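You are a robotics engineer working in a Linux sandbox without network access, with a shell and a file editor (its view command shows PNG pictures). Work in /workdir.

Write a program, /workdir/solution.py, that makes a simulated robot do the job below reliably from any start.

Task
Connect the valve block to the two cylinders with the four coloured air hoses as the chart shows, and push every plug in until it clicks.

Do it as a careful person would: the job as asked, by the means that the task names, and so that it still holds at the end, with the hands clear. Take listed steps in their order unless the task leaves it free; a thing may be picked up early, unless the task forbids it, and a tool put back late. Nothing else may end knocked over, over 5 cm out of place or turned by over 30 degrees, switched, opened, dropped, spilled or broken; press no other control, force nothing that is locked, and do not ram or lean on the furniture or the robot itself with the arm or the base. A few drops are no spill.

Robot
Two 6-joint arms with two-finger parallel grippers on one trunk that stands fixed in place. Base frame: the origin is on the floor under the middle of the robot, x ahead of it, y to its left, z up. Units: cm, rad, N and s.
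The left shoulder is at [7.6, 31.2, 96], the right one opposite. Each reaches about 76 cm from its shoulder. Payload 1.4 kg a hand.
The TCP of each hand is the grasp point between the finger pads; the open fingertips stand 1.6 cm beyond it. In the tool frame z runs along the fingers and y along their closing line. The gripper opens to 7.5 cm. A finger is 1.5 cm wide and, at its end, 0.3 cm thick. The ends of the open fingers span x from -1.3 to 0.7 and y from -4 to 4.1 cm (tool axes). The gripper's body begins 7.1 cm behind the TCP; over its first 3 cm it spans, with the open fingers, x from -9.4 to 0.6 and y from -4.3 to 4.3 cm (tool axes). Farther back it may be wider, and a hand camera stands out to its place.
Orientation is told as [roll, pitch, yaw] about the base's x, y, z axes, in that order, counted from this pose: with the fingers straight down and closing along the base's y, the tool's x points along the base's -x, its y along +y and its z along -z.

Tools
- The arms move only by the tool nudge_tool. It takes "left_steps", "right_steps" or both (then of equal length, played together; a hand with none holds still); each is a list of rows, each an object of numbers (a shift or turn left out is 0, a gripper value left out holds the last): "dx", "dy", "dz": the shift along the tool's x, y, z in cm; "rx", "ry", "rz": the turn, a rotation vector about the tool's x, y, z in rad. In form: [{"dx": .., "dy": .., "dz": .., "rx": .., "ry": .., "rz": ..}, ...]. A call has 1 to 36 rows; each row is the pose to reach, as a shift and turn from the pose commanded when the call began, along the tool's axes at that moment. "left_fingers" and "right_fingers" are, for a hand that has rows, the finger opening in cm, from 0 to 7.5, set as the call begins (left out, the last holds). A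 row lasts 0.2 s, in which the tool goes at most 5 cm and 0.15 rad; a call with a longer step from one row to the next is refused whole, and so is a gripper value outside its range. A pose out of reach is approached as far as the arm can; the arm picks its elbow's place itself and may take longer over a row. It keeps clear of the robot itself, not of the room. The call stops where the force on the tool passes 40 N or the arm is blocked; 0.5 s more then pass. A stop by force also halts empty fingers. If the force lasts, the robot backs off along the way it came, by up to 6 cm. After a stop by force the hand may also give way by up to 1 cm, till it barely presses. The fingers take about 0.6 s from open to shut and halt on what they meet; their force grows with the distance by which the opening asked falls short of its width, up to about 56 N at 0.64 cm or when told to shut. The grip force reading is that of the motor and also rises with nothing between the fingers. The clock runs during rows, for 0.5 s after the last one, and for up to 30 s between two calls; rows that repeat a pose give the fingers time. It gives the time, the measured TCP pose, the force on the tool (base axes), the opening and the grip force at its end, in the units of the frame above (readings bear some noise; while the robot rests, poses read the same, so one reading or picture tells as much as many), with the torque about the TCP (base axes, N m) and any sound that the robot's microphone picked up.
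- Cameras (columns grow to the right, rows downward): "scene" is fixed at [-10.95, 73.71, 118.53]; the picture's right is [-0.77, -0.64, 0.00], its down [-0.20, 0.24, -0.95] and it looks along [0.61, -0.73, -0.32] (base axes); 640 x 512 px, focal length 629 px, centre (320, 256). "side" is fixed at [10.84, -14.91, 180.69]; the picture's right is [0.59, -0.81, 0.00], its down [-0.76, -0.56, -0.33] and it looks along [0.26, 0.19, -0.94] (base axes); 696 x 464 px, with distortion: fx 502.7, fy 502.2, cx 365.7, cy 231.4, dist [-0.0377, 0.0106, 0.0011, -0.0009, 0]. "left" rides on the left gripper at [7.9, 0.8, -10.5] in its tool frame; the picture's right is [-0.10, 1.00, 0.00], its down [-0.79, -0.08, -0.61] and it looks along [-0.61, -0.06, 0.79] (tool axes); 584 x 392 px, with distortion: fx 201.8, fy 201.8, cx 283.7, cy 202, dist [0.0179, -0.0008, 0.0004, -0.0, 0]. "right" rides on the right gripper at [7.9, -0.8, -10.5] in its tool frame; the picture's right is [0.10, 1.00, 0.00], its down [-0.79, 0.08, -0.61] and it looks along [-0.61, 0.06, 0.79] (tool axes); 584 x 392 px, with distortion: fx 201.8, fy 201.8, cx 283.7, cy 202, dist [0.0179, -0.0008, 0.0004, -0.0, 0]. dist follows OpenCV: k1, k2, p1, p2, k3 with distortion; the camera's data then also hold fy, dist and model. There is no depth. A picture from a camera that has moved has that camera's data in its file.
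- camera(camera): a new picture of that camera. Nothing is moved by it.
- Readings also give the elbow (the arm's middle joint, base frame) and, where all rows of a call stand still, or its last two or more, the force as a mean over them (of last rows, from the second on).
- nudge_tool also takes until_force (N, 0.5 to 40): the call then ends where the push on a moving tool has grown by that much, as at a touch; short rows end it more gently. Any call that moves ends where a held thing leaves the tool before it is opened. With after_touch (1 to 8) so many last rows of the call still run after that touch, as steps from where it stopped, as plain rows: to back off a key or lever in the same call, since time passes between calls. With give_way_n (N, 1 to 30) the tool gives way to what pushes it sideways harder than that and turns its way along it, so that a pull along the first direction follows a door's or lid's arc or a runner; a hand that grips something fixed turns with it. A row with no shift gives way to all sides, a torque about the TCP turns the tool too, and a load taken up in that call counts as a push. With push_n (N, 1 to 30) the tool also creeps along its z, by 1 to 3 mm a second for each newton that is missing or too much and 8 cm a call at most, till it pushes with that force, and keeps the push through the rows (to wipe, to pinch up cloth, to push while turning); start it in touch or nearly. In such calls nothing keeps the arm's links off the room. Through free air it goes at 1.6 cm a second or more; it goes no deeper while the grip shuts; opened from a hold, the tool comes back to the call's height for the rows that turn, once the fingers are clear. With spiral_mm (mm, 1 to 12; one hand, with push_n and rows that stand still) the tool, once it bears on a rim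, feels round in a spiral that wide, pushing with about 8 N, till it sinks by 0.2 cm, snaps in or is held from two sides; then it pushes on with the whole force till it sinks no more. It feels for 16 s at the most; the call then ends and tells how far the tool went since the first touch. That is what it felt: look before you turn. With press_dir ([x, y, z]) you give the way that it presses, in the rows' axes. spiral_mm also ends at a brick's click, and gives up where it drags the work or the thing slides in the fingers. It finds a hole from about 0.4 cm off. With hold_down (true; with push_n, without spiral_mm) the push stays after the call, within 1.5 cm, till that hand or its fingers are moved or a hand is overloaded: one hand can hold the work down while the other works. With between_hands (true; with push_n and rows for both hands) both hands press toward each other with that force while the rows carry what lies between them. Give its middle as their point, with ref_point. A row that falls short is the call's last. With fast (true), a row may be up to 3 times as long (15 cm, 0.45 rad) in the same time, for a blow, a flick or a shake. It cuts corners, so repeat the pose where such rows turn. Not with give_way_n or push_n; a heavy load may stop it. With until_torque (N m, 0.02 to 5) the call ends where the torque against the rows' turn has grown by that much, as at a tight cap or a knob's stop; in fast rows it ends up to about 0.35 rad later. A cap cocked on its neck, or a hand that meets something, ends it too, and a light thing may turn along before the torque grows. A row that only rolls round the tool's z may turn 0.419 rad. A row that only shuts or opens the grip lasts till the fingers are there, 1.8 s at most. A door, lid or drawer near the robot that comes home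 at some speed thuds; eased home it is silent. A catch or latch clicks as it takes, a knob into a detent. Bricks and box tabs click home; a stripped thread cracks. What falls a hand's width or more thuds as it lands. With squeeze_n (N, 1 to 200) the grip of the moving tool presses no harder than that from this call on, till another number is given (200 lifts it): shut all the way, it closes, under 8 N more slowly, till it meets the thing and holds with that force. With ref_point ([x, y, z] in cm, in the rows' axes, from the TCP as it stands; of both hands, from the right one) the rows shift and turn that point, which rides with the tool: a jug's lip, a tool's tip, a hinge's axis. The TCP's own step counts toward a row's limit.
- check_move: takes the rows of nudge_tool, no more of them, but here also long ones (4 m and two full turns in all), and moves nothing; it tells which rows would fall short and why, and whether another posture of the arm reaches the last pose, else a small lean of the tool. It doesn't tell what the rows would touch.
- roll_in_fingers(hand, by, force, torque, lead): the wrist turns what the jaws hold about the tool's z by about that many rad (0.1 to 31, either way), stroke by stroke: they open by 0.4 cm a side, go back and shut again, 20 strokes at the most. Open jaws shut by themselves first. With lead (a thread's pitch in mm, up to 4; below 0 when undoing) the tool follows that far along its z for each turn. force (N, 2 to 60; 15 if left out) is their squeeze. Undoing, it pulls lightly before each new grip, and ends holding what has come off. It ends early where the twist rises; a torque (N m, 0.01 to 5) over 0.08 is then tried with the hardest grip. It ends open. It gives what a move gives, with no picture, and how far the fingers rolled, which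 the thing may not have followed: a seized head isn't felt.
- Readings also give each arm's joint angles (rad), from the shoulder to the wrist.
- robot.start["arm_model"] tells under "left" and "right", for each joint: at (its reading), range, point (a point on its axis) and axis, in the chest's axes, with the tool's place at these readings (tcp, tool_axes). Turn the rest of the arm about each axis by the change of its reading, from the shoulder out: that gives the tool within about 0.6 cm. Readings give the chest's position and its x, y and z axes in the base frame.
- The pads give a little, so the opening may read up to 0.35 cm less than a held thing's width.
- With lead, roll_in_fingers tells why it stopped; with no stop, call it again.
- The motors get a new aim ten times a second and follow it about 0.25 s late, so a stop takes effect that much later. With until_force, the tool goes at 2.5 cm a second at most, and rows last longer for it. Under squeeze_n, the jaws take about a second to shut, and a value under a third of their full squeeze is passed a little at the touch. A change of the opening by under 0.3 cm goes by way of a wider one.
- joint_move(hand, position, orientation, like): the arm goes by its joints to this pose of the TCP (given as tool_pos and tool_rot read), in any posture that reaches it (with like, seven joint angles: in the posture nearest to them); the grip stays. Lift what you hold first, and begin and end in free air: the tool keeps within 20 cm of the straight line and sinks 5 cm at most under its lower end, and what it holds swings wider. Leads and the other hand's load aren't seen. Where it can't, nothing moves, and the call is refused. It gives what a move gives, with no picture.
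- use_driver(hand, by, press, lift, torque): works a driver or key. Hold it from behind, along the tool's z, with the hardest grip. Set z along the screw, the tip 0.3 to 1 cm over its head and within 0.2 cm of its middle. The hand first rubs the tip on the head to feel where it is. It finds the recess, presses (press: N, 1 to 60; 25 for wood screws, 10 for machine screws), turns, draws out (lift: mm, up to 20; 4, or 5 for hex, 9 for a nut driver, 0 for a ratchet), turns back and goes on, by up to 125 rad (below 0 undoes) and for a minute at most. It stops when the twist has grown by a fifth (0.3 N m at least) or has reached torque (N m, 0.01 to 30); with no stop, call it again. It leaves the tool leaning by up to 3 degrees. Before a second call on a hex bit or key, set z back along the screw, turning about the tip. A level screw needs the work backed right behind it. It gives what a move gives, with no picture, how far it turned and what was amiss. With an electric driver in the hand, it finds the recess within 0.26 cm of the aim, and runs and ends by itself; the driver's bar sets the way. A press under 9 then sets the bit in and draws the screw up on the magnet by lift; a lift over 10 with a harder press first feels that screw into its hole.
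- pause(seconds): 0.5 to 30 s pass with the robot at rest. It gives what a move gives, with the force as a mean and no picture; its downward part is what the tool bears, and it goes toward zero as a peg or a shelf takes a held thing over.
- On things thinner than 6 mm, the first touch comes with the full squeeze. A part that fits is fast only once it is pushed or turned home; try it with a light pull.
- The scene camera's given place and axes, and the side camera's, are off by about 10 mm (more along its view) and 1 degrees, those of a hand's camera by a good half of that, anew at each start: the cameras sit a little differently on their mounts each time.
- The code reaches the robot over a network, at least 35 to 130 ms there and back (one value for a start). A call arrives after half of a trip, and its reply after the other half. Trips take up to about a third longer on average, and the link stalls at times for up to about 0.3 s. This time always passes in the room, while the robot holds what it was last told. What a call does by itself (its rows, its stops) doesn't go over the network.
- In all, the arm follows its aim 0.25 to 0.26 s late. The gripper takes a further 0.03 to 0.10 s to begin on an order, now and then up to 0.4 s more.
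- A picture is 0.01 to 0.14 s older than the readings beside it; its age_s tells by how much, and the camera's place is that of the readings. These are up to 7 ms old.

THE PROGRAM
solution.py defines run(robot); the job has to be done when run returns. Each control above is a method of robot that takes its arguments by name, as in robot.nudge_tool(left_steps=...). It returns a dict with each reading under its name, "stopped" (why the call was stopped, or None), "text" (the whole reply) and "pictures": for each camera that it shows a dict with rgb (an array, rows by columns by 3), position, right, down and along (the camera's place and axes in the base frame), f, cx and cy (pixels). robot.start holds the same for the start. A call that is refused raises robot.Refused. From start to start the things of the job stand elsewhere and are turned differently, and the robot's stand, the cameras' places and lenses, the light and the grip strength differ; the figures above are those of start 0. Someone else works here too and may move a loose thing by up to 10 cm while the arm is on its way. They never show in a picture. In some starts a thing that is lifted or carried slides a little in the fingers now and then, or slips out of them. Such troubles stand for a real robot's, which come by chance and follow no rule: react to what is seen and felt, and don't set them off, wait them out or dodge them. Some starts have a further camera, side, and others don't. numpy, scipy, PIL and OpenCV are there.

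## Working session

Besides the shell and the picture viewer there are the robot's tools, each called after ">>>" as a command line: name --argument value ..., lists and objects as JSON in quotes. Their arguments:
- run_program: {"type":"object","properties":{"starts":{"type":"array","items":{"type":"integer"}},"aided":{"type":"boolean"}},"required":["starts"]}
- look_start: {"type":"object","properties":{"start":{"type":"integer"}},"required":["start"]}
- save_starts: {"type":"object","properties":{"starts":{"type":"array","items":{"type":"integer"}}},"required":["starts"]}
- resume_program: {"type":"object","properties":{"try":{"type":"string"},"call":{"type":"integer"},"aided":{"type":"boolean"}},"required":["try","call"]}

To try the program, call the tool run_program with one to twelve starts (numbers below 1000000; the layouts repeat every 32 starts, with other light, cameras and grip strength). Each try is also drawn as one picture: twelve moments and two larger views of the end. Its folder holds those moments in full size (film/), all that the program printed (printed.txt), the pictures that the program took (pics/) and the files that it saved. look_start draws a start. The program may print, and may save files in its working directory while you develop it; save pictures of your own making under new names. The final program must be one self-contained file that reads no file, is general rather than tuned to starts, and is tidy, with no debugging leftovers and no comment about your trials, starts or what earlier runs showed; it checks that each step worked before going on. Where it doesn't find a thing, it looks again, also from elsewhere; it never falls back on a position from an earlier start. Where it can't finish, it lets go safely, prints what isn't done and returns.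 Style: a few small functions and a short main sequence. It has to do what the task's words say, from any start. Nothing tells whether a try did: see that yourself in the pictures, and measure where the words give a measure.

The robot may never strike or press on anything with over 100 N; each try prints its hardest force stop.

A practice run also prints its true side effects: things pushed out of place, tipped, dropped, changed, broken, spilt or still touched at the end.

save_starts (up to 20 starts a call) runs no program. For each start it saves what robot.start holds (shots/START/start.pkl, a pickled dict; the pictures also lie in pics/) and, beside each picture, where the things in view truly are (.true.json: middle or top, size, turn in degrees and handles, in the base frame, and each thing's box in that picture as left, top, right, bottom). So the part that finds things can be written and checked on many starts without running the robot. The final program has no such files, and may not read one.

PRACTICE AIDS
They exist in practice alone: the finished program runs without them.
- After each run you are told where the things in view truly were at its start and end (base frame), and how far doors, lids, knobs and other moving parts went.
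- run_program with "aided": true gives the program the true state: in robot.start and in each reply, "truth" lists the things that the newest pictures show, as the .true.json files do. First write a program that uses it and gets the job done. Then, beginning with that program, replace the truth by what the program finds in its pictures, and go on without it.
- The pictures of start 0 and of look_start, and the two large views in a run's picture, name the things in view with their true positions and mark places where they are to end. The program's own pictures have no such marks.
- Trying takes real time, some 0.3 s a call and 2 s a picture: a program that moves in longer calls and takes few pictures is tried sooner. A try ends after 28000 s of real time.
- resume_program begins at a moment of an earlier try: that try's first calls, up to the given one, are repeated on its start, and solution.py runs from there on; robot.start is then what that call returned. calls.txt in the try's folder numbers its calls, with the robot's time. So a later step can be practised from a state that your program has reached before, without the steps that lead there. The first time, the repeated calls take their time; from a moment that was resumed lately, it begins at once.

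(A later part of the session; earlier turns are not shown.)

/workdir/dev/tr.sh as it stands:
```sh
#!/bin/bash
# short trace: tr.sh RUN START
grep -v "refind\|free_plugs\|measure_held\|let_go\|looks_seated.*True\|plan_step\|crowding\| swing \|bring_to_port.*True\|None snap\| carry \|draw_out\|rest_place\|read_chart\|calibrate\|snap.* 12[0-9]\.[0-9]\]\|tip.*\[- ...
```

```bash
cd /workdir && cat dev/src/3_arm.py; sed -n 310,325p dev/src/4_job.py
```

```text
# ---------------------------------------------------------------- an arm and its camera

class Arm:
    """One arm, with a running estimate of where the block is and of how its own readings err.

    The estimate holds the block's x, y, yaw, height and two tilts, five joint offsets, the sag of
    three joints, and the shift and turn of the camera on its mount.
    """
    MEAN = np.r_[47.5, np.zeros(5), -0.014, 0.008, 0, 0, 0, 0.012, -0.002, 0.01, np.zeros(6)]
    SPREAD = np.r_[20, 20, 0.3, 0.4, 0.005, 0.005,
                   0.012, 0.012, 0.05, 0.035, 0.06, 0.004, 0.004, 0.006,
                   0.5, 0.5, 1.0, 0.007, 0.007, 0.007]
    PLAY = np.array([0.1, 0.1, 0.1, 0.004, 0.004, 0.004])  # what the estimate leaves open in any one pose
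    STIFFNESS = np.array([8000, 8000, 8000, 1000, 1000, 1000])  # of the joints, in N cm a radian

    def __init__(self, robot, name, readings):
        self.robot, self.name, self.readings = robot, name, readings
        self.side = 1 if name == 'left' else -1
        model, chest = robot.start['arm_model'][name], np.array(robot.start['chest position'])
        self.used = [j for j, axis in enumerate(model['axis']) if np.any(axis)]
        self.axes = unit(np.array(model['axis'])[self.used])
        self.points = np.array(model['point'])[self.used] + chest
        self.zero = np.array(model['at'])[self.used]
        self.limits = np.array(model['range'])[self.used]
        self.limits[2, 0] = 0.5  # the elbow stays bent
        self.rest = frame(chest + model['tcp'], Rotation.from_matrix(np.transpose(model['tool_axes'])).as_rotvec())
        self.mount = frame((7.92, 0.77 * self.side, -10.42))
        self.mount[:3, :3] = self.read_pose()[:3, :3].T @ Picture(robot.start['pictures'][name]).read[:3, :3]
        self.x, self.root = self.MEAN.copy(), np.diag(self.SPREAD)
        self.aim, self.other, self.held = self.read_pose(), None, None
        self.parked = self.clicked = False

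    def get(self, key):
        return np.array(self.readings[f'{self.name}_{key}'])

    def joints(self):
        return self.get('joint angles')[self.used]

    def read_pose(self):
        """The tool's pose in the base frame, as the motors read it."""
        T = frame(self.get('tool_pos'))
        T[:3, :3] = Rotation.from_euler('xyz', self.get('tool_rot')).as_matrix() @ DOWN
        return T

    def forward(self, q):
        """The tool's pose, the joints' axes and a point on each, in the base frame."""
        T, axes, points = np.eye(4), [], []
        for axis, point, angle in zip(self.axes, self.points, q - self.zero):
            axes.append(T[:3, :3] @ axis)
            points.append(apply(T, point))
            T = T @ hinge(point, axis * angle)
        return T @ self.rest, np.array(axes), np.array(points)

    def posture(self, T):
        """Rough joint angles for a pose in the base frame."""
        there, here = (np.arctan2(*(point - self.points[0])[1::-1]) for point in (T[:3, 3], self.points[3]))
        return np.array([self.zero[0] + self.axes[0, 2] * (there - here), 0.7, 1.6, 0.4, 1.57, 0])

    def inverse(self, T, margin=0.0, near=None):
        """The joint angles that come nearest to a pose in the base frame, and whether they reach it."""
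        q = self.posture(T) if near is None else near
        low, high = self.limits[:, 0] + margin, self.limits[:, 1] - margin
        for _ in range(25):
            F, axes, points = self.forward(q)
            error = np.r_[T[:3, 3] - F[:3, 3], 20 * F[:3, :3] @ gap(F, T)[3:]]
            if np.linalg.norm(error) < 0.03:
                return q, True
            J = np.r_[np.cross(axes, F[:3, 3] - points).T, 20 * axes.T]
            step = J.T @ error
            for _ in range(3):  # a joint that would pass its limit is left out
                J[:, np.where(step < 0, q <= low, q >= high)] = 0
                step = np.linalg.solve(J.T @ J + np.eye(6), J.T @ error)
            q = np.clip(q + step / max(1, 2 * abs(step).max()), low, high)
        return q, False

    def within_reach(self, poses):
        """A way through poses in the base frame; those that the arm cannot take give way to the nearest that it can."""
        q, path = self.joints(), [self.read_pose()]
        for T in poses:
            q, reached = self.inverse(T, near=q)
            path += between(path[-1], T if reached else self.forward(q)[0], 4.5, 0.14)
        return path[1:]

    def halfway(self, A, B):
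        """The pose between two others, turned the way round that the joints allow."""
        T = self.forward((self.inverse(A)[0] + self.inverse(B)[0]) / 2)[0]
        T[:3, 3] = (A[:3, 3] + B[:3, 3]) / 2
        return T

    def correction(self, x, links):
        """Takes a pose as the motors read it to where it truly is in the block's frame."""
        F, axes, points = links
        load = np.cross(0.6 * points[4] + 0.4 * F[:3, 3] - points, axes)[:, 2] / 30
        T = inv(frame((x[0], x[1], TABLE + x[3]), (x[4], x[5], x[2])))
        for axis, point, angle in zip(axes[1:], points[1:], x[6:11] + np.r_[x[11:14], 0, 0] * load[1:]):
            T = T @ hinge(point, axis * angle)
        return T

    def eye(self, x=None):
        """The camera's pose in the tool's frame."""
        return self.mount @ shift((self.x if x is None else x)[14:])

    def pose(self):
        """The tool's true pose in the block's frame."""
        return self.correction(self.x, self.forward(self.joints())) @ self.read_pose()

    def to_read(self, T):
        """The pose that the motors must read for the tool to be at T."""
        q = self.joints()
        for _ in range(2):
            q, _ = self.inverse(inv(self.correction(self.x, self.forward(q))) @ T)
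        return inv(self.correction(self.x, self.forward(q))) @ T

    def reaches(self, T):
        return self.inverse(self.to_read(T), 0.12)[1]

    def bearing(self, place):
        """The direction in which the shoulder sees a place."""
        return np.arctan2(*(np.add(place[:2], self.x[:2]) - self.points[0, :2])[::-1]) - self.x[2]

    def follow(self, path, fingers=None, **options):
        """Sends the commanded pose through poses in the base frame, one row each; tells whether nothing stopped it."""
        if fingers is not None:
            options[self.name + '_fingers'] = float(fingers)
        for k in range(0, len(path), 36):
            rows = [dict(zip(('dx', 'dy', 'dz', 'rx', 'ry', 'rz'), gap(self.aim, T).tolist())) for T in path[k:k + 36]]
            reply = self.robot.nudge_tool(**{self.name + '_steps': rows}, **options)
            self.readings.update(reply)
            self.clicked |= 'snap' in str(reply.get('heard'))
            self.aim = self.read_pose() if reply['stopped'] else path[k:k + 36][-1]
            if self.held is not None and ('left the tool' in str(reply['stopped']) or self.get('grip_width') < 0.1):
                raise Mishap
            if reply['stopped']:
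                return False
        return True

    def go_read(self, *goals, step=3.5, **options):
        """Moves through poses in the base frame, in free air; tells whether nothing stopped the arm."""
        self.aim, self.parked = self.read_pose(), False
        corners = [self.aim]
        for goal in goals:
            if np.linalg.norm(gap(corners[-1], goal)[3:]) > 1.5:
                corners.append(self.halfway(corners[-1], goal))
            corners.append(goal)
        poses = [T for A, B in zip(corners, corners[1:]) for T in between(A, B, step, min(0.13, 0.05 * step))]
        done = self.follow(self.within_reach(poses), **options)
        self.aim = self.read_pose()
        if not done and self.held is not None:
            raise Mishap
        return done

    def go(self, *goals, **options):
        """Moves through poses in the block's frame."""
        return self.go_read(*map(self.to_read, goals), **options)

    def travel(self, goal, **options):
        """Passes over the block and the hoses to a pose; the arm trails its aim, so it halts before it comes down."""
        self.other.make_way()
        arrived = self.go(above(self.pose()), above(goal), **options)
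        return arrived and (distance(above(goal), goal) < 0.1 or self.go(goal, step=1.5))

    def park(self):
        """Takes the hand up and out to its own side."""
        way, rest = hand_pose((32, 34 * self.side, 98), 0, 0.2), hand_pose((28, 46 * self.side, 99), 0, 0)
        for _ in range(3):
            if not self.parked:
                self.go_read(above(self.read_pose(), TABLE + 17), way, rest)
                self.parked = distance(self.read_pose(), rest) < 8

    def make_way(self):
        self.park()
        if not self.parked:
            raise Unfinished(f'the {self.name} arm cannot get out of the way')

    def grip(self):
        """Shuts the fingers softly, then squeezes with all their force; gives the width of what they hold."""
        self.follow([self.aim], fingers=0, squeeze_n=6)
        self.follow([self.aim], squeeze_n=200)
        return float(self.get('grip_width'))

    def strained(self, read, force):
        """The pose to command so that the soft joints stay at `read` and the held plug pushes with `force`."""
        q, _ = self.inverse(read)
        F, axes, points = self.forward(q)
        tip = F @ self.held @ frame((PLUG_TIP, 0, 0))
        torque = np.cross(axes, tip[:3, 3] - points) @ (tip[:3, :3] @ force)
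        return read @ inv(F) @ self.forward(q + torque / self.STIFFNESS)[0]

    def learn(self, residual, extra=0):
        """Updates the estimate with a measurement; `extra` counts unknowns of that measurement alone."""
        n = len(self.x)
        z, information = solve(lambda z: residual(self.x + self.root @ z[:n], z[n:]), n + extra)
        self.x = self.x + self.root @ z[:n]
        self.root = self.root @ np.linalg.cholesky(np.linalg.inv(information)[:n, :n])
        return z[n:]

    def look(self, search=False):
        """Takes a picture and places it, by the block's face where that is in view."""
        pic = Picture(self.robot.camera(camera=self.name)['pictures'][self.name])
        links, read, play = self.forward(self.joints()), pic.read @ inv(self.mount), np.zeros(6)

        def tool(x, play):
            return self.correction(x, links) @ read @ shift(play * self.PLAY)

        def errors(x, play):
            return (pic.pixels(apply(inv(tool(x, play) @ self.eye(x)), marks)) - pixels).ravel() / 0.4
        if search:
            marks, pixels = track_face(pic, search_face(pic), (3, 0.15), (1.6, 0.7, 0.4))
        else:
            marks, pixels = track_face(pic, inv(tool(self.x, play) @ self.eye()), (0.7, 0.02), (1.0, 0.5))
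        pic.marks = len(marks)
        if pic.marks >= 7:
            play = self.learn(errors, 6)
        pic.tool = tool(self.x, play)
        pic.pose = pic.tool @ self.eye()
        return pic


def above(T, height=16.5):
    """A pose, raised to a height if it is lower; by default to one that clears the block."""
    return frame((0, 0, max(0, height - T[2, 3]))) @ T


def find_fingertip(bright, pixel, down, k=4):
    """The end of the dark finger that points along `down` near a pixel, to a k-th of a pixel."""
    side = np.array([-down[1], down[0]])
    a, b = np.meshgrid(np.arange(-28, 28, 1 / k), np.arange(-45, 28, 1 / k))
    patch = pick_up(bright, pixel + a[..., None] * side + b[..., None] * down, cv2.INTER_CUBIC)
    level = (np.percentile(patch[:20 * k], 8) + np.percentile(patch[-15 * k:], 30)) / 2
    _, labels, stats, _ = cv2.connectedComponentsWithStats((patch < level).astype(np.uint8))
    finger = labels == 1 + np.argmax(stats[1:, 4] * (stats[1:, 1] == 0))
    row = np.nonzero(finger.sum(1) >= 1.5 * k)[0][-1]
    return pixel + (np.nonzero(finger[row - k:row + 1])[1].mean() / k - 28) * side + (row / k - 45) * down


def learn_fingertips(arm, pics):
    """Ties the camera to the open fingers, which stay dark while the background changes."""
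    bright = np.sort([pic.rgb.max(2) for pic in pics], axis=0)[-2]
    tips = [(0.62, s * (arm.get('grip_width') / 2 + 0.15), 1.22) for s in (-1, 1)]

    def project(x):
        return pics[0].pixels(apply(inv(arm.eye(x)), tips))
    guess = project(arm.x)
    seen = np.array([find_fingertip(bright, pixel, unit(guess[1] - guess[0])[::-1] * [1, -1]) for pixel in guess])
    arm.learn(lambda x, _: (project(x) - seen).ravel() / 0.3)


def calibrate(arm):
    """Finds the block, then views it in several postures to learn the arm's errors."""
    s = arm.side
    arm.other.make_way()
    for place in ((34, 8 * s, 93), (30, 0, 95), (32, 16 * s, 97), (34, -6 * s, 92)):
        arm.go_read(hand_pose((32, 25 * s, 98), 0, 0.3), hand_pose(place, 0, 0.55), fingers=7.5)
        pics = [arm.look(search=True)]
        if pics[0].marks >= 7:
            break
    else:
        raise Unfinished('the valve block was not found')
    for x, y, z, yaw, lean in ((-10, 2, 14, 0, 0.1), (-11, -4, 12, 0.4, 0.6), (-9, 4, 9, 0, 0.55),
                               (-10, 16, 12, -0.45, 0.3), (-13, 18, 16, 0.1, -0.1), (-12, 24, 14, -0.3, 0.7)):
        arm.go(hand_pose((x, s * y - arm.x[1] / 2, z), s * yaw, lean))
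        pics.append(arm.look())
    learn_fingertips(arm, pics)


    """A plug's pose in the hand without its roll, which does not matter to a port."""
    ahead = unit(held[:3, 0])
    up = unit(np.cross(ahead, (0, 1, 0)))
    T = frame(held[:3, 3])
    T[:3, :3] = np.c_[ahead, np.cross(up, ahead), up]
    return T


def measure_held(arm, colour, fresh=False):
    """Updates the held plug's pose in the hand from a new picture; gives that picture unless the plug is gone."""
    pic, eye = arm.look(), arm.eye()
    if arm.get('grip_width') < 1.4:
        return None
    if fresh:
        arm.held = unrolled(np.diag([1, 0, 1, 1]) @ arm.held)
    spread, start = np.array([0.7, 0.15, 0.5, 0.1, 0.008, 0.008]), inv(eye) @ arm.held
```

```bash
cd /workdir && cat dev/src/9_trace.py; cat dev/res.sh dev/t.py dev/res.py dev/sum.sh dev/chk.sh; cat dev/dbg.py; ls runs | tail -20
```

```text
# ---- development tracing ----
import pickle, sys, time
np.set_printoptions(precision=2, suppress=True, linewidth=200)
LOG = []
TRACE = open('trace.txt', 'w')
STACK = []
NOW = {}
def say(*a):
    print(f"{NOW.get('n',0):3d} {NOW.get('time',0):5.0f}", *a, file=TRACE, flush=True)
def brief(v):
    if isinstance(v, np.ndarray) and v.shape == (4, 4):
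        return f"<{v[0,3]:.1f} {v[1,3]:.1f} {v[2,3]:.2f} y{np.degrees(heading(v)):.0f} p{np.degrees(np.arcsin(v[2,0])):.0f}>"
    if isinstance(v, Plan): return f"Plan({v.arm.name} {brief(v.plug)} lean {np.arcsin(abs(v.grip[0,2])):.2f} turn {v.grip[1,1]<0} at {v.grip[0,3]:.1f},{v.grip[1,3]:.1f} {v.port})"
    if isinstance(v, (list, tuple)): return '[' + ' '.join(brief(x) for x in v[:4]) + ']'
    if isinstance(v, Arm): return v.name
    if isinstance(v, Picture): return f'pic{v.k}/{v.marks}'
    if isinstance(v, Job): return ''
    if isinstance(v, (float, np.floating)): return f'{v:.2f}'
    return str(v)
def traced(name, extra=None):
    f = globals()[name]
    def g(*a, **k):
        STACK.append(name)
        try: r = f(*a, **k)
        except Mishap:
            if len(STACK) == 2: say('MISHAP in', name)
            raise
        finally: STACK.pop()
        say(' ' * len(STACK) + name, *[brief(x) for x in a], '->', brief(r), extra(a, r) if extra else '')
        return r
    globals()[name] = g
def true_plugs(colour):
    return ' TRUE ' + ' '.join(f"({t['centre'][0]},{t['centre'][1]},{t['centre'][2]} t{t.get('tilt')})" for t in NOW.get('truth', []) if t['name'] == colour + ' plug') if 'truth' in NOW else ''
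for n_ in ('locate', 'plan_step', 'take', 'carry', 'swing', 'bring_to_port', 'crowding', 'lay_down', 'plug_in', 'study', 'draw_out', 'connect', 'let_go', 'rest_place', 'read_chart', 'depth_seen', 'refind', 'free_plugs', 'inspect', 'set_aside', 'hangs_over', 'haul_in', 'shed_hose'):
    if n_ in globals(): traced(n_)
traced('calibrate', lambda a, r: f'{a[0].x[:4]} {np.degrees(a[0].x[6:11])} {a[0].x[14:17]}')
traced('measure_held', lambda a, r: f"held {(hand_pose((0,0,0),0,0.65) @ a[0].held)[:3,3]} pitch {np.degrees(np.arcsin((hand_pose((0,0,0),0,0.65) @ a[0].held)[2,0])):.1f} w {a[0].get('grip_width')}")
traced('tip_in_port', lambda a, r: '')
_push = push
def push(arm, *strokes):
    before = apply(arm.pose() @ arm.held, (PLUG_TIP, 0, 0)) - apply(strokes[0][0], (PLUG_TIP, 0, 0)) * [0, 1, 0] - (0, 0, PORT_Z)
    r = _push(arm, *strokes); say('  push from', before, 'F', max(f[0] for _, f in strokes), '->', arm.clicked, arm.get('force')); return r
_wr = Arm.within_reach
def wr_(self, poses):
    path = _wr(self, poses)
    dev = max((min((np.linalg.norm(gap(T, P) * [1, 1, 1, 20, 20, 20]), k) for P in path) for k, T in enumerate(poses)))
    if dev[0] > 2: say('   ~~ bent', STACK[-1:], self.name, f'{dev[0]:.1f} row {dev[1]}/{len(poses)}', np.round(poses[dev[1]][:3, 3], 0), 'end', np.round(gap(poses[-1], path[-1]), 2))
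    return path
Arm.within_reach = wr_
_go = Arm.go
def go_(self, *goals, **k):
    r = _go(self, *goals, **k)
    if STACK[-1:] == ['swing'] and SNAP and 30 < goals[-1][2, 3] < 45:
        self.robot.camera(camera='scene'); T = self.pose()
        say('   snap', np.round(T[:3, 3] + (self.x[0], self.x[1], 74), 1), f'yaw {np.degrees(np.arctan2(T[1,2],T[0,2])):.0f}', true_plugs(NOW['colour']))
    return r
Arm.go = go_
SNAP = False
_take = take
def take(job, colour, plan):
    NOW['colour'] = colour; return _take(job, colour, plan)
_look = Arm.look
def look_(self, **k):
    pic = _look(self, **k); pic.k = len(LOG)
    LOG.append(dict(raw=NOW['raw'], pose=pic.pose, tool=pic.tool, marks=pic.marks, arm=self.name, n=NOW['n'], stack=list(STACK), held=None if self.held is None else self.held.copy(), truth=NOW.get('truth'), width=float(self.get('grip_width')), x=self.x.copy()))
    return pic
Arm.look = look_
class Spy:
    def __init__(s, r): s.r = r; s.start = r.start; s.Refused = r.Refused
    def __getattr__(s, name):
        f = getattr(s.r, name)
        def g(**a):
            r = f(**a); NOW['n'] = NOW.get('n', 0) + 1
            if 'time' in r: NOW['time'] = r['time']
            if 'truth' in r: NOW['truth'] = r['truth']
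            if name == 'camera':
                raw = dict(r['pictures'][a['camera']]); NOW['raw'] = raw
            if r.get('stopped') or r.get('heard'): say('   !!', STACK[-1:], r.get('stopped'), r.get('heard'))
            if 'out of reach' in r.get('text', ''): say('   !! SHORT', STACK[-1:], [l[:6] + l[56:] for l in r['text'].splitlines() if 'out of reach' in l][0][:150])
            return r
        return g
_run = run
def run(robot):
    t = time.time()
    try: _run(Spy(robot))
    finally:
        for e in LOG: e['raw']['rgb'] = cv2.imencode('.png', e['raw']['rgb'])[1] if False else None
        pickle.dump(LOG, open('log.pkl', 'wb')); print('real', round(time.time() - t), 'cpu', round(time.process_time()))
#!/bin/bash
cd /workdir/dev; ./build.sh; cat main.py t.py src/9_trace.py > /workdir/solution.py
import sys; sys.path.insert(0, '/workdir/dev'); import res
CASES = ((41, 240, 185), (41, 208, 185), (39, 144, 209))
def run(robot):
    tool = np.array(robot.start['right_tool_pos']); t = robot.start['time']
    for r, s, c in CASES:
        if abs(float([l for l in open('/workdir/runs/%03d_start%d/calls.txt' % (r, s)) if l.split()[0] == str(c)][0].split()[1]) - t) < 0.15: break
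    job = res.restore(globals(), robot, r, s, c, '2D3A')
    job.arms[1].held = None; job.arms[0].parked = job.arms[1].parked = False; job.seen['red'] = np.array([-4, -45.])
    connect(job, 'red')
    withdraw(job); print(job.seated)
"""state of an earlier try, for resume_program"""
import pickle
def restore(ns, robot, run, start, call, seated):
    class R:
        def __getattr__(s, n): return getattr(robot, n)
    r = R(); r.start = pickle.load(open(f'/workdir/shots/{start}/start.pkl', 'rb'))
    job = ns['Job'](r); job.wiring = {'red': ['1','B'], 'yellow': ['2','D'], 'blue': ['3','A'], 'green': ['4','C']}; job.seated = list(seated)
    L = [e for e in pickle.load(open('/workdir/runs/%03d_start%d/log.pkl' % (run, start), 'rb')) if e['n'] <= call]
    job.arms[0].readings.update(robot.nudge_tool(left_steps=[{}]))
    for a in job.arms:
        e = [e for e in L if e['arm'] == a.name][-1]
        a.x, a.root, a.aim, a.parked = e['x'], a.root * 0 + 0.05 * ns['np'].diag(ns['np'].minimum(a.SPREAD, 1)), a.read_pose(), True
        if e is L[-1]: a.held, a.parked = e['held'], False
    return job
#!/bin/bash
# unusual events only
/workdir/dev/tr.sh $1 $2 | grep -v "push from\|tip \|snap\|study\| locate\|lay_down" | sed 's/lean //; s/ at / /; s/ -> None//; s/stopped in row.*hand): //; s/; the comm.*//; s/Plan//' | cut -c1-${3:-110}
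#!/bin/bash
cd /workdir; r=$(printf %03d $1)
grep "!!\|~~\|take.*-> False\|MISHAP\|plug_in.*False\|depth_seen.*-> -[i1-9]" runs/$r*/trace.txt | grep -v "None snap" | sed "s/runs.${r}_start//; s/.trace.txt//; s/; the comm.*one//; s/turn False at//" | cut -c1-${2:-140}
import sys, pickle, glob, os, json, re
sys.path.insert(0,'/workdir/dev')
import numpy as np, cv2
from main import *
from mont import mont
np.set_printoptions(precision=2, suppress=True, linewidth=200)
def rundir(r):
    if isinstance(r,tuple): return "/workdir/runs/%03d_start%d"%r
    return sorted(glob.glob(f'/workdir/runs/{int(r):03d}_start*'))[0] if str(r).isdigit() else glob.glob('/workdir/runs/'+r+'*')[0]
def load(r):
    d=rundir(r); L=pickle.load(open(d+'/log.pkl','rb'))
    files=sorted((f for f in glob.glob(d+'/pics/*.png') if not os.path.basename(f).startswith('000_') and re.search('left|right',os.path.basename(f))), key=lambda f:int(os.path.basename(f).split('_')[0]))
    files=files[len(files)-len(L):] if len(files)>len(L) else files
    for e,f in zip(L,files): e['file']=f
    return L
def pic(e):
    raw=dict(e['raw']); raw['rgb']=cv2.imread(e['file'])[...,::-1].copy()
    p=Picture(raw); p.pose=e['pose']; p.tool=e['tool']; p.marks=e['marks']; return p
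def show(ims,cols=2,scale=1,name='a'):
    cv2.imwrite(f'/workdir/dev/out/{name}.png',mont(ims,cols,scale))
def img(e,flip=True):
    im=cv2.imread(e['file']); return im[::-1,::-1].copy() if flip else im
class Fake:
    def __init__(s,n): s.start=pickle.load(open(f'/workdir/shots/{n}/start.pkl','rb'))
def fakejob(n=10,y=-2):
    j=Job(Fake(n)); j.wiring={'red': '1B', 'yellow': '2D', 'blue': '3A', 'green': '4C'}
    for a in j.arms: a.x[1]=y
    return j
def overlay(e,T,colour=None,half=45,z=5):
    """T in camera frame"""
    p=pic(e); c=p.pixels(T[:3,3]).astype(int); im=cv2.imread(e['file'])
    M=np.array([[z,0,z*(half-c[0])],[0,z,z*(half-c[1])]],float)
    out=cv2.warpAffine(im,M,(2*half*z,2*half*z),flags=cv2.INTER_CUBIC)
    for part in PARTS:
        q=p.pixels(apply(T,part))*z+M[:,2]; cv2.polylines(out,[cv2.convexHull(q.astype(np.int32))],True,(255,0,255),1)
    outs=[out[::-1,::-1]]
    if colour: outs.append(cv2.warpAffine((np.dstack([p.maps['black'],p.maps[colour],p.maps['brass']])*255).astype(np.uint8),M,(2*half*z,2*half*z))[::-1,::-1])
    return outs
042_start279
043_start279
045_start240
046_start240
047_start240
048_start240
050_start240
051_start208
052_start241
052_start250
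052_start253
052_start258
052_start259
052_start262
052_start272
052_start304
052_start336
052_start343
052_start375
052_start407
```

```bash
cd /workdir && dev/sum.sh 52 258 140 | sed -n 1,140p
```

```text
 50    74  take  yellow (L <15.2 29.0 0.95 y21 p-3> 0.45 -0.4,0.0 None) -> True 
 70   106  take  yellow (L <-9.5 19.3 1.21 y-33 p14> 0.30 -0.3,0.0 None) -> True 
 91   142  take  yellow (L <1.3 31.7 1.01 y39 p6> 0.30 -0.3,0.0 None) -> True 
116   182  take  yellow (L <-8.6 33.2 1.18 y55 p1> 0.65 -0.5,0.0 2) -> True 
133   220  plug_in  yellow L 2 -> True 
150   243  take  yellow (R <-8.7 -9.9 0.96 y-51 p3> 0.65 -0.5,0.0 D) -> True 
154   253  plug_in  yellow R D -> False 
166   276  take  yellow (R <-11.9 -11.6 1.09 y-63 p7> 0.58 -0.4,0.0 D) -> False 
174   289  take  yellow (R <-11.9 -11.6 1.12 y-58 p2> 0.65 -0.5,0.0 D) -> False 
182   307  take  yellow (R <-11.2 -11.1 0.90 y-48 p0> 0.30 -4.6,0.0 None) -> True 
195   334  take  yellow (R <-7.8 -11.9 1.13 y-48 p9> 0.65 -0.5,0.0 D) -> False 
203   349  take  yellow (R <-7.8 -11.9 1.13 y-48 p9> 0.65 -0.5,0.0 D) -> False 
216   368  take  yellow (R <-7.8 -11.9 1.13 y-47 p9> 0.30 -0.3,0.0 None) -> True 
229   392  take  yellow (R <-6.7 -10.4 1.15 y-42 p10> 0.65 -0.5,0.0 D) -> False 
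237   406  take  yellow (R <-6.8 -10.4 1.14 y-42 p10> 0.65 -0.5,0.0 D) -> False 
250   424  take  yellow (R <-6.8 -10.4 1.14 y-42 p10> 0.30 -0.3,0.0 None) -> True 
263   448  take  yellow (R <-7.7 -10.4 1.12 y-45 p8> 0.65 -0.5,0.0 D) -> False 
271   462  take  yellow (R <-7.7 -10.4 1.13 y-45 p9> 0.65 -0.5,0.0 D) -> False 
285   478  take  blue (R <-1.9 -32.1 0.90 y32 p1> 0.65 -0.5,0.0 3) -> True 
309   534  plug_in  blue R 3 -> True 
326   557  take  blue (L <-7.9 9.5 0.90 y36 p-2> 0.65 -0.5,0.0 A) -> True 
338   578  plug_in  blue L A -> True 
355   600  take  red (R <11.0 -43.0 0.91 y9 p-0> 0.65 -0.5,0.0 1) -> True 
372   638  plug_in  red R 1 -> True 
389   661  take  red (L <-3.4 13.0 0.90 y9 p-1> 0.75 -0.5,0.0 B) -> True 
424   710  plug_in  red L B -> True 
440   727  take  green (L <0.8 35.5 0.89 y-2 p1> 0.65 -0.5,0.0 4) -> True 
457   764  plug_in  green L 4 -> True 
474   787  take  green (R <-4.6 -16.7 0.91 y-23 p1> 0.65 -0.5,0.0 C) -> True 
486   808  plug_in  green R C -> True 
491   817  depth_seen pic131/10 red 1 -> -0.01 
491   817  depth_seen pic131/10 red B -> -0.02 
491   817  depth_seen pic131/10 yellow 2 -> -0.25 
491   817  depth_seen pic131/10 green 4 -> 0.06 
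491   817  depth_seen pic131/10 green C -> 0.02 
491   817  depth_seen pic131/10 blue 3 -> 0.02 
491   817  depth_seen pic131/10 blue A -> 0.03 
491   817 inspect  
506   843  take  yellow (L <-5.3 -9.0 1.19 y-40 p11> 0.11 -0.1,0.1 None) -> True 
520   869  take  yellow (R <-9.7 -10.2 1.09 y-54 p12> 0.65 -0.5,0.0 D) -> False 
528   881  take  yellow (R <-9.7 -10.0 1.04 y-48 p6> 0.65 -0.5,0.0 D) -> False 
541   896  take  yellow (R <-9.8 -10.0 1.11 y-49 p7> 0.30 -0.3,0.0 None) -> True 
554   918  take  yellow (R <-7.3 -10.0 1.15 y-37 p11> 0.65 -0.5,0.0 D) -> False 
562   929  take  yellow (R <-7.4 -10.0 1.16 y-36 p12> 0.65 -0.5,0.0 D) -> False 
575   945  take  yellow (R <-7.4 -10.0 1.17 y-35 p9> 0.30 -0.3,0.0 None) -> True 
588   966  take  yellow (R <-7.4 -9.9 1.15 y-36 p11> 0.65 -0.5,0.0 D) -> False 
596   977  take  yellow (R <-7.4 -9.9 1.15 y-36 p11> 0.65 -0.5,0.0 D) -> False 
609   992  take  yellow (R <-7.4 -9.9 1.16 y-36 p12> 0.30 -0.3,0.0 None) -> True 
622  1018  take  yellow (R <-7.3 -9.8 1.10 y-35 p9> 0.65 -0.5,0.0 D) -> False 
630  1030  take  yellow (R <-7.4 -9.8 1.12 y-36 p10> 0.65 -0.5,0.0 D) -> False 
643  1046  take  yellow (R <-7.3 -9.8 1.11 y-35 p9> 0.30 -0.3,0.0 None) -> True 
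656  1067  take  yellow (R <-7.4 -9.8 1.13 y-35 p10> 0.65 -0.5,0.0 D) -> False 
666  1080  take  yellow (R <-7.4 -9.8 1.13 y-35 p10> 0.65 -0.5,0.0 D) -> False 
679  1095  take  yellow (R <-7.4 -9.8 1.13 y-35 p11> 0.30 -0.3,0.0 None) -> True 
687  1112  depth_seen pic177/10 red 1 -> 0.00 
687  1112  depth_seen pic177/10 red B -> -0.02 
687  1112  depth_seen pic177/10 yellow 2 -> -0.27 
687  1112  depth_seen pic177/10 green 4 -> 0.01 
687  1112  depth_seen pic177/10 green C -> 0.03 
687  1112  depth_seen pic177/10 blue 3 -> 0.02 
687  1112  depth_seen pic177/10 blue A -> 0.03 
687  1112 inspect  
702  1134  take  yellow (R <-7.2 -9.8 1.13 y-34 p10> 0.65 -0.5,0.0 D) -> True 
714  1156  plug_in  yellow R D -> True 
719  1165  depth_seen pic186/8 red 1 -> -0.00 
719  1165  depth_seen pic186/8 red B -> -0.01 
719  1165  depth_seen pic186/8 yellow 2 -> -0.27 
719  1165  depth_seen pic186/8 yellow D -> -0.05 
719  1165  depth_seen pic186/8 green 4 -> 0.03 
719  1165  depth_seen pic186/8 green C -> 0.02 
719  1165  depth_seen pic186/8 blue 3 -> 0.02 
719  1165  depth_seen pic186/8 blue A -> 0.04 
719  1165 inspect  
```

```bash
cd /workdir && cat dev/src/2_plug.py
```

```text
# ---------------------------------------------------------------- plugs in pictures

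def ring(x, radius, sides):
    """The corners of a regular polygon round the x axis."""
    a = np.arange(sides) * 2 * np.pi / sides
    return np.c_[np.full(sides, x), radius * np.cos(a), radius * np.sin(a)]


def prism(back, front, radius, sides):
    return np.r_[ring(back, radius, sides), ring(front, radius, sides)]


# the brass nut, the coloured body, the black boot and the start of the hose
PARTS = [prism(1.2, 1.8, 0.92, 6), prism(-1.2, 1.2, 1.02, 6), prism(-2.0, -1.2, 0.47, 10), prism(-3.2, -2.0, 0.3, 8)]
SOLID = np.r_[PARTS[0], PARTS[1], ring(PLUG_TIP, 0.43, 6)]
SWOLLEN = np.diag([1.2, 1.45, 1.45, 1])

Patch = namedtuple('Patch', 'pixels own brass black open')


def cover(corners, pixels, blur):
    """The share of each pixel that lies within the corners' outline."""
    hull = corners[cv2.convexHull(corners.astype(np.float32), returnPoints=False)[:, 0]]
    normals = unit((np.roll(hull, -1, axis=0) - hull)[:, ::-1] * [1, -1])
    outside = (normals @ pixels.T - (normals * hull).sum(1)[:, None]).max(0) + 0.24
    return np.clip(0.5 - outside / blur, 0, 1)


def render(pic, T, pixels, blur=2):
    """The shares of nut, body, boot and hose in each pixel, for a plug at T in the camera's frame."""
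    shares = np.array([cover(pic.pixels(apply(T, part)), pixels, blur) for part in PARTS])
    free = np.ones(len(pixels))
    for k in (3, 2, 1, 0) if T[:3, 0] @ T[:3, 3] > 0 else (0, 1, 2, 3):
        shares[k] = np.minimum(shares[k], free)
        free -= shares[k]
    return shares


def patch_round(pic, colour, T, stride):
    """The pixels round a plug, their colours, and how far they are not hidden by other hoses."""
    middle, radius = pic.pixels(T[:3, 3]), min(90, 2.7 * pic.K[0, 0] * np.linalg.norm(T[:3, 3]) / T[2, 3] ** 2)
    v, u = np.mgrid[:pic.rgb.shape[0]:stride, :pic.rgb.shape[1]:stride]
    near = np.hypot(u - middle[0], v - middle[1]) < radius
    u, v = u[near], v[near]
    own, brass, black = (pic.maps[name][v, u] for name in (colour, 'brass', 'black'))
    if colour == 'yellow':
        own = np.maximum(own, brass)
    return Patch(np.c_[u, v], own, brass, black, 1 - 0.8 * pic.others[colour][v, u] * (1 - own))


def misfit(pic, colour, T, patch, blur=2):
    """How the pixels' colours differ from those of a plug at T. Brass cannot be told from yellow."""
    nut, body, boot, hose = render(pic, T, patch.pixels, blur)
    if colour == 'yellow':
        errors = nut + body + hose - patch.own, 0.3 * nut * np.clip(patch.own - 2 * patch.brass + 0.5, 0, 1)
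    else:
        errors = body + hose - patch.own, 0.7 * (nut - patch.brass)
    return (*errors, 0.7 * boot * (1 - patch.black)) * patch.open


def fit_outline(pic, colour, T, spread):
    """Moves a plug, given in the camera's frame, onto its colours: the share left unexplained, and its pose."""
    def residual(z):
        moved = T @ shift(z * spread)
        sunk = min(0, apply(pic.pose @ moved, SOLID)[:, 2].min())
        return np.r_[stride * misfit(pic, colour, moved, patch, blur).ravel(), 15 * sunk]
    for blur, stride in ((6, 2), (3, 2), (2, 1)):
        patch = patch_round(pic, colour, T, stride)
        T = T @ shift(solve(residual, 6, 10, 1e-2)[0] * spread)
    unexplained = (misfit(pic, colour, T, patch) ** 2).sum(0) @ render(pic, T @ SWOLLEN, patch.pixels).sum(0)
    return (unexplained + 1) / (render(pic, T, patch.pixels)[:2].sum(0) @ patch.open + 0.1), T


def inside_plug(points):
    """Which points, given in a plug's frame, lie within it."""
    x, y, z = np.moveaxis(points, -1, 0)
    across = np.where(x > -1.2, np.maximum(abs(z), 0.866 * abs(y) + 0.5 * abs(z)), np.hypot(y, z))
    return across < np.select([x > 1.8, x > 1.2, x > -1.2], [0, 0.8, 0.88], 0.46)


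def plug_edges():
    """Points on the body's rear and long edges and round the boot, and the edges' directions there."""
    rear, boot = ring(-1.2, 1.022, 6), ring(-1.2, 0.465, 20)
    starts, runs = np.r_[rear, rear], np.r_[np.roll(rear, 1, axis=0) - rear, [(2.4, 0, 0)] * 6]
    points = np.concatenate([starts + t * runs for t in (0.2, 0.4, 0.6, 0.8)] + [boot])
    return points, np.concatenate([runs] * 4 + [np.cross((1, 0, 0), boot)])


def find_edges(pic, T, reach):
    """For the plug's edge points in view: the nearest edge in the picture, its normal and its weight."""
    points, runs = plug_edges()
    sight = np.array([0.05, 0.2, 0.4, 0.7, 1, 1.5, 2, 3])[:, None, None] * unit(inv(T)[:3, 3] - points)
    seen = ~inside_plug(points + sight).any(0)
    pixels = pic.pixels(apply(T, points[seen]))
    along = unit(pic.pixels(apply(T, (points + 0.05 * runs)[seen])) - pixels)
    normals, steps = along[:, ::-1] * [1, -1], np.arange(-reach - 0.5, reach + 0.6, 0.25)
    across = pixels[:, None] + steps[:, None] * normals[:, None]
    profile = sum(pick_up(pic.rgb, across + k * along[:, None], cv2.INTER_CUBIC) for k in (-1, 0, 1)) / 3
    slope = np.linalg.norm(profile[:, 4:] - profile[:, :-4], axis=2)
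    best, top = slope.argmax(1), slope.max(1)
    peak = np.clip(slope - 0.7 * top[:, None], 0, None) * (abs(np.arange(slope.shape[1]) - best[:, None]) < 5)
    offset = peak @ steps[2:-2] / (peak.sum(1) + 1e-9)
    weights = np.minimum(top / 0.15, 1) * (best > 0) * (best < slope.shape[1] - 1)
    return points[seen], pixels + offset[:, None] * normals, normals, weights


def fit_edges(pic, start, spread):
    """Moves a plug, given in the camera's frame, onto its edges: the share of them that fits, and its pose."""
    def errors(z):
        return ((pic.pixels(apply(start @ shift(z * spread), points)) - pixels) * normals).sum(1)
    z = np.zeros(6)
    for reach in (3, 2, 1.5, 1.5):
        points, pixels, normals, weights = find_edges(pic, start @ shift(z * spread), reach)
        z, _ = solve(lambda z: errors(z)[:, None] / (0.2 * reach), 6, 10, trust=weights)
    return np.mean(weights * np.exp(-(errors(z) / 0.5) ** 2)), start @ shift(z * spread)


def on_table(pic, places):
    """Which places lie on the open table, and not under the block or behind the chart as the camera sees it."""
    (x, y, _), eye = places.T, pic.pose[:3, 3]
    behind = (x > 19) & (abs(eye[1] + (y - eye[1]) * (19 - eye[0]) / np.maximum(x - eye[0], 0.1)) < 25)
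    return (x > -26) & (x < 34) & (abs(y) < 70) & ~behind & ~((x > 0.5) & (x < 6) & (abs(y) < 20))


def thick_spots(pic, colour):
    """Places on the table where the colour is as broad as a plug, the broadest first."""
    own = pic.maps[colour]
    bridged = np.minimum(cv2.morphologyEx(own, cv2.MORPH_CLOSE, np.ones((11, 11))), pic.others[colour])
    width = cv2.distanceTransform((np.maximum(own, bridged) > 0.5).astype(np.uint8), cv2.DIST_L2, 5)
    ridge = (width > cv2.dilate(width, np.ones((3, 3))) - 0.6) & (width > 2.2)
    v, u = np.add(np.nonzero(ridge[15:-15, 15:-15]), 15)
    if not len(u):
        return []
    places, depth = pic.on_plane(np.c_[u, v], PLUG_Z)
    radius, spots = width[v, u] * depth / pic.K[0, 0] * on_table(pic, places), []
    for k in np.argsort(-radius):
        if 0.55 < radius[k] < 2.2 and depth[k] < 55 and all(np.linalg.norm(places[k] - spot) > 1.5 for spot in spots):
            spots.append(places[k])
    return spots


def fit_spot(pic, colour, spot):
    """The plug that fits best at a spot on the table, or on the hoses there: its misfit and its pose."""
    guesses = [inv(pic.pose) @ posed(spot, yaw) for yaw in np.radians(np.arange(0, 360, 20))]
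    patch = patch_round(pic, colour, guesses[0], 1)
    best = np.argmin([(misfit(pic, colour, guess, patch) ** 2).sum() for guess in guesses])
    fits = [fit_outline(pic, colour, guesses[k], np.array([1, 1, 0.5, 0.1, 0.06, 0.4])) for k in (best, best - 9)]
    error, T = min(fits, key=lambda fit: fit[0])
    return error, pic.pose @ T


def hose_points(pic, colour):
    """Poses along the middle of the hose, about 1 cm apart, as if it lay on the table."""
    width = cv2.distanceTransform((pic.maps[colour] > 0.5).astype(np.uint8), cv2.DIST_L2, 5)
    v, u = np.nonzero((width > 1.3) & (width > cv2.dilate(width, np.ones((3, 3))) - 0.4))
    if not len(u):
        return []
    places, depth = pic.on_plane(np.c_[u, v], 0.5)
    places = places[on_table(pic, places) & (depth < 40) & (width[v, u] * depth / pic.K[0, 0] < 0.6)]
    yaws, poses = np.radians(np.arange(-90, 90, 6)), []
    lines = np.linspace(-1.6, 1.6, 9)[:, None] * np.c_[np.cos(yaws), np.sin(yaws), 0 * yaws][:, None]
    for place in places[np.unique(places.round(), axis=0, return_index=True)[1]]:
        along = pic.sample(apply(inv(pic.pose), place + lines), np.minimum(width, 3) / 3).mean(1)
        if along.max() > 0.45:
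            poses.append(posed(place, yaws[along.argmax()]))
    return poses


def clutter(pic, image, T, inner, outer=2.2):
    """The share of the table round T that is taken up, on both sides from `inner` to `outer`."""
    x, y = np.meshgrid(np.linspace(-1.6, 1.2, 8), [s * v for s in (-1, 1) for v in np.linspace(inner, outer, 10)])
    flat = apply(posed((*T[:2, 3], 0), heading(T)), np.stack([x, y, 0 * x], -1))
    return max(pic.sample(apply(inv(pic.pose), flat + (0, 0, z)), image).mean() for z in (0.5, 1.5))


def lies_across(pic, upper, lower):
    """Whether one hose hides a short stretch of another that runs on beyond it."""
    line = np.outer(np.arange(-3.5, 3.5, 0.1), (1, 0, 0))
    for T in hose_points(pic, lower):
        stretch = apply(inv(pic.pose) @ T, line)[None]
        own, over = (pic.sample(stretch, pic.maps[colour])[0] > 0.5 for colour in (lower, upper))
        if np.sum(over & (own.cumsum() > 2) & (own.cumsum() < own.sum() - 2)) > 2:
            return True
    return False


def crowding(pic, plug):
    """The share of the room for the fingers that hoses and other plugs take up."""
    outline = pic.pixels(apply(inv(pic.pose) @ plug @ SWOLLEN, np.concatenate(PARTS[:2])))
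    others = cv2.fillConvexPoly(pic.others[None].copy(), cv2.convexHull(outline.astype(np.int32)), 0)
    return clutter(pic, others, plug, 1.3)
```

```bash
cd /workdir && grep -n "refind\|take \|calibrate" runs/052_start258/trace.txt | awk '$2>=150 && $2<=232 || /calibrate/' | cut -c1-170 | head -40; grep -n "refind" runs/052_start258/trace.txt | tail -12 | cut -c1-150
```

```text
1: 15    19 calibrate left -> None [46.52 -2.69 -0.    0.17] [-0.98  0.64  2.68 -1.5   2.66] [-0.12  0.33  0.32]
7: 34    49 calibrate right -> None [47.79 -2.88 -0.01 -0.04] [-1.06  0.74 -0.34  2.12 -1.55] [-0.09 -0.35 -0.72]
64:108   175   refind pic31/0 yellow <-8.6 33.2 1.18 y55 p1> 1 -> <-8.8 32.9 1.30 y56 p-0> 
65:110   176   refind pic32/0 yellow <-8.8 32.9 1.30 y56 p-0> 1 -> <-8.8 32.9 1.34 y56 p1> 
66:112   177   refind pic33/0 yellow <-8.8 32.9 1.34 y56 p0> 0 -> <-8.8 32.9 1.19 y56 p-0> 
68:116   182  take  yellow Plan(left <-8.6 33.2 1.18 y55 p1> lean 0.65 turn False at -0.5,0.0 2) -> True 
460:636  1038   refind pic165/7 yellow <-7.3 -9.8 1.11 y-35 p9> 1 -> <-7.2 -9.9 1.16 y-39 p15> 
461:638  1040   refind pic166/7 yellow <-7.2 -9.9 1.16 y-39 p15> 1 -> <-7.2 -10.0 1.21 y-39 p18> 
462:640  1041   refind pic167/5 yellow <-7.2 -10.0 1.21 y-39 p18> 0 -> <-7.2 -9.9 1.25 y-39 p18> 
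473:654  1064   refind pic169/8 yellow <-7.4 -9.8 1.13 y-35 p10> 1 -> <-7.2 -10.0 1.16 y-38 p17> 
480:662  1075   refind pic171/10 yellow <-7.4 -9.8 1.13 y-35 p10> 1 -> <-7.2 -9.9 1.19 y-38 p17> 
481:664  1077   refind pic172/8 yellow <-7.2 -9.9 1.19 y-38 p17> 1 -> <-7.3 -9.9 1.29 y-35 p18> 
488:672  1088   refind pic174/7 yellow <-7.4 -9.8 1.13 y-35 p11> 1 -> <-7.3 -9.9 1.16 y-38 p16> 
489:674  1090   refind pic175/6 yellow <-7.3 -9.9 1.16 y-38 p16> 1 -> <-7.4 -9.8 1.21 y-38 p17> 
490:676  1091   refind pic176/5 yellow <-7.4 -9.8 1.21 y-38 p17> 0 -> <-7.3 -9.9 1.26 y-38 p17> 
513:694  1127   refind pic179/9 yellow <-7.2 -9.8 1.13 y-34 p10> 1 -> <-7.0 -10.0 1.20 y-36 p16> 
514:696  1128   refind pic180/9 yellow <-7.0 -10.0 1.20 y-36 p16> 1 -> <-7.4 -9.8 1.37 y-34 p16> 
515:698  1129   refind pic181/8 yellow <-7.4 -9.8 1.37 y-34 p16> 0 -> <-7.6 -9.8 1.22 y-34 p16> 
```

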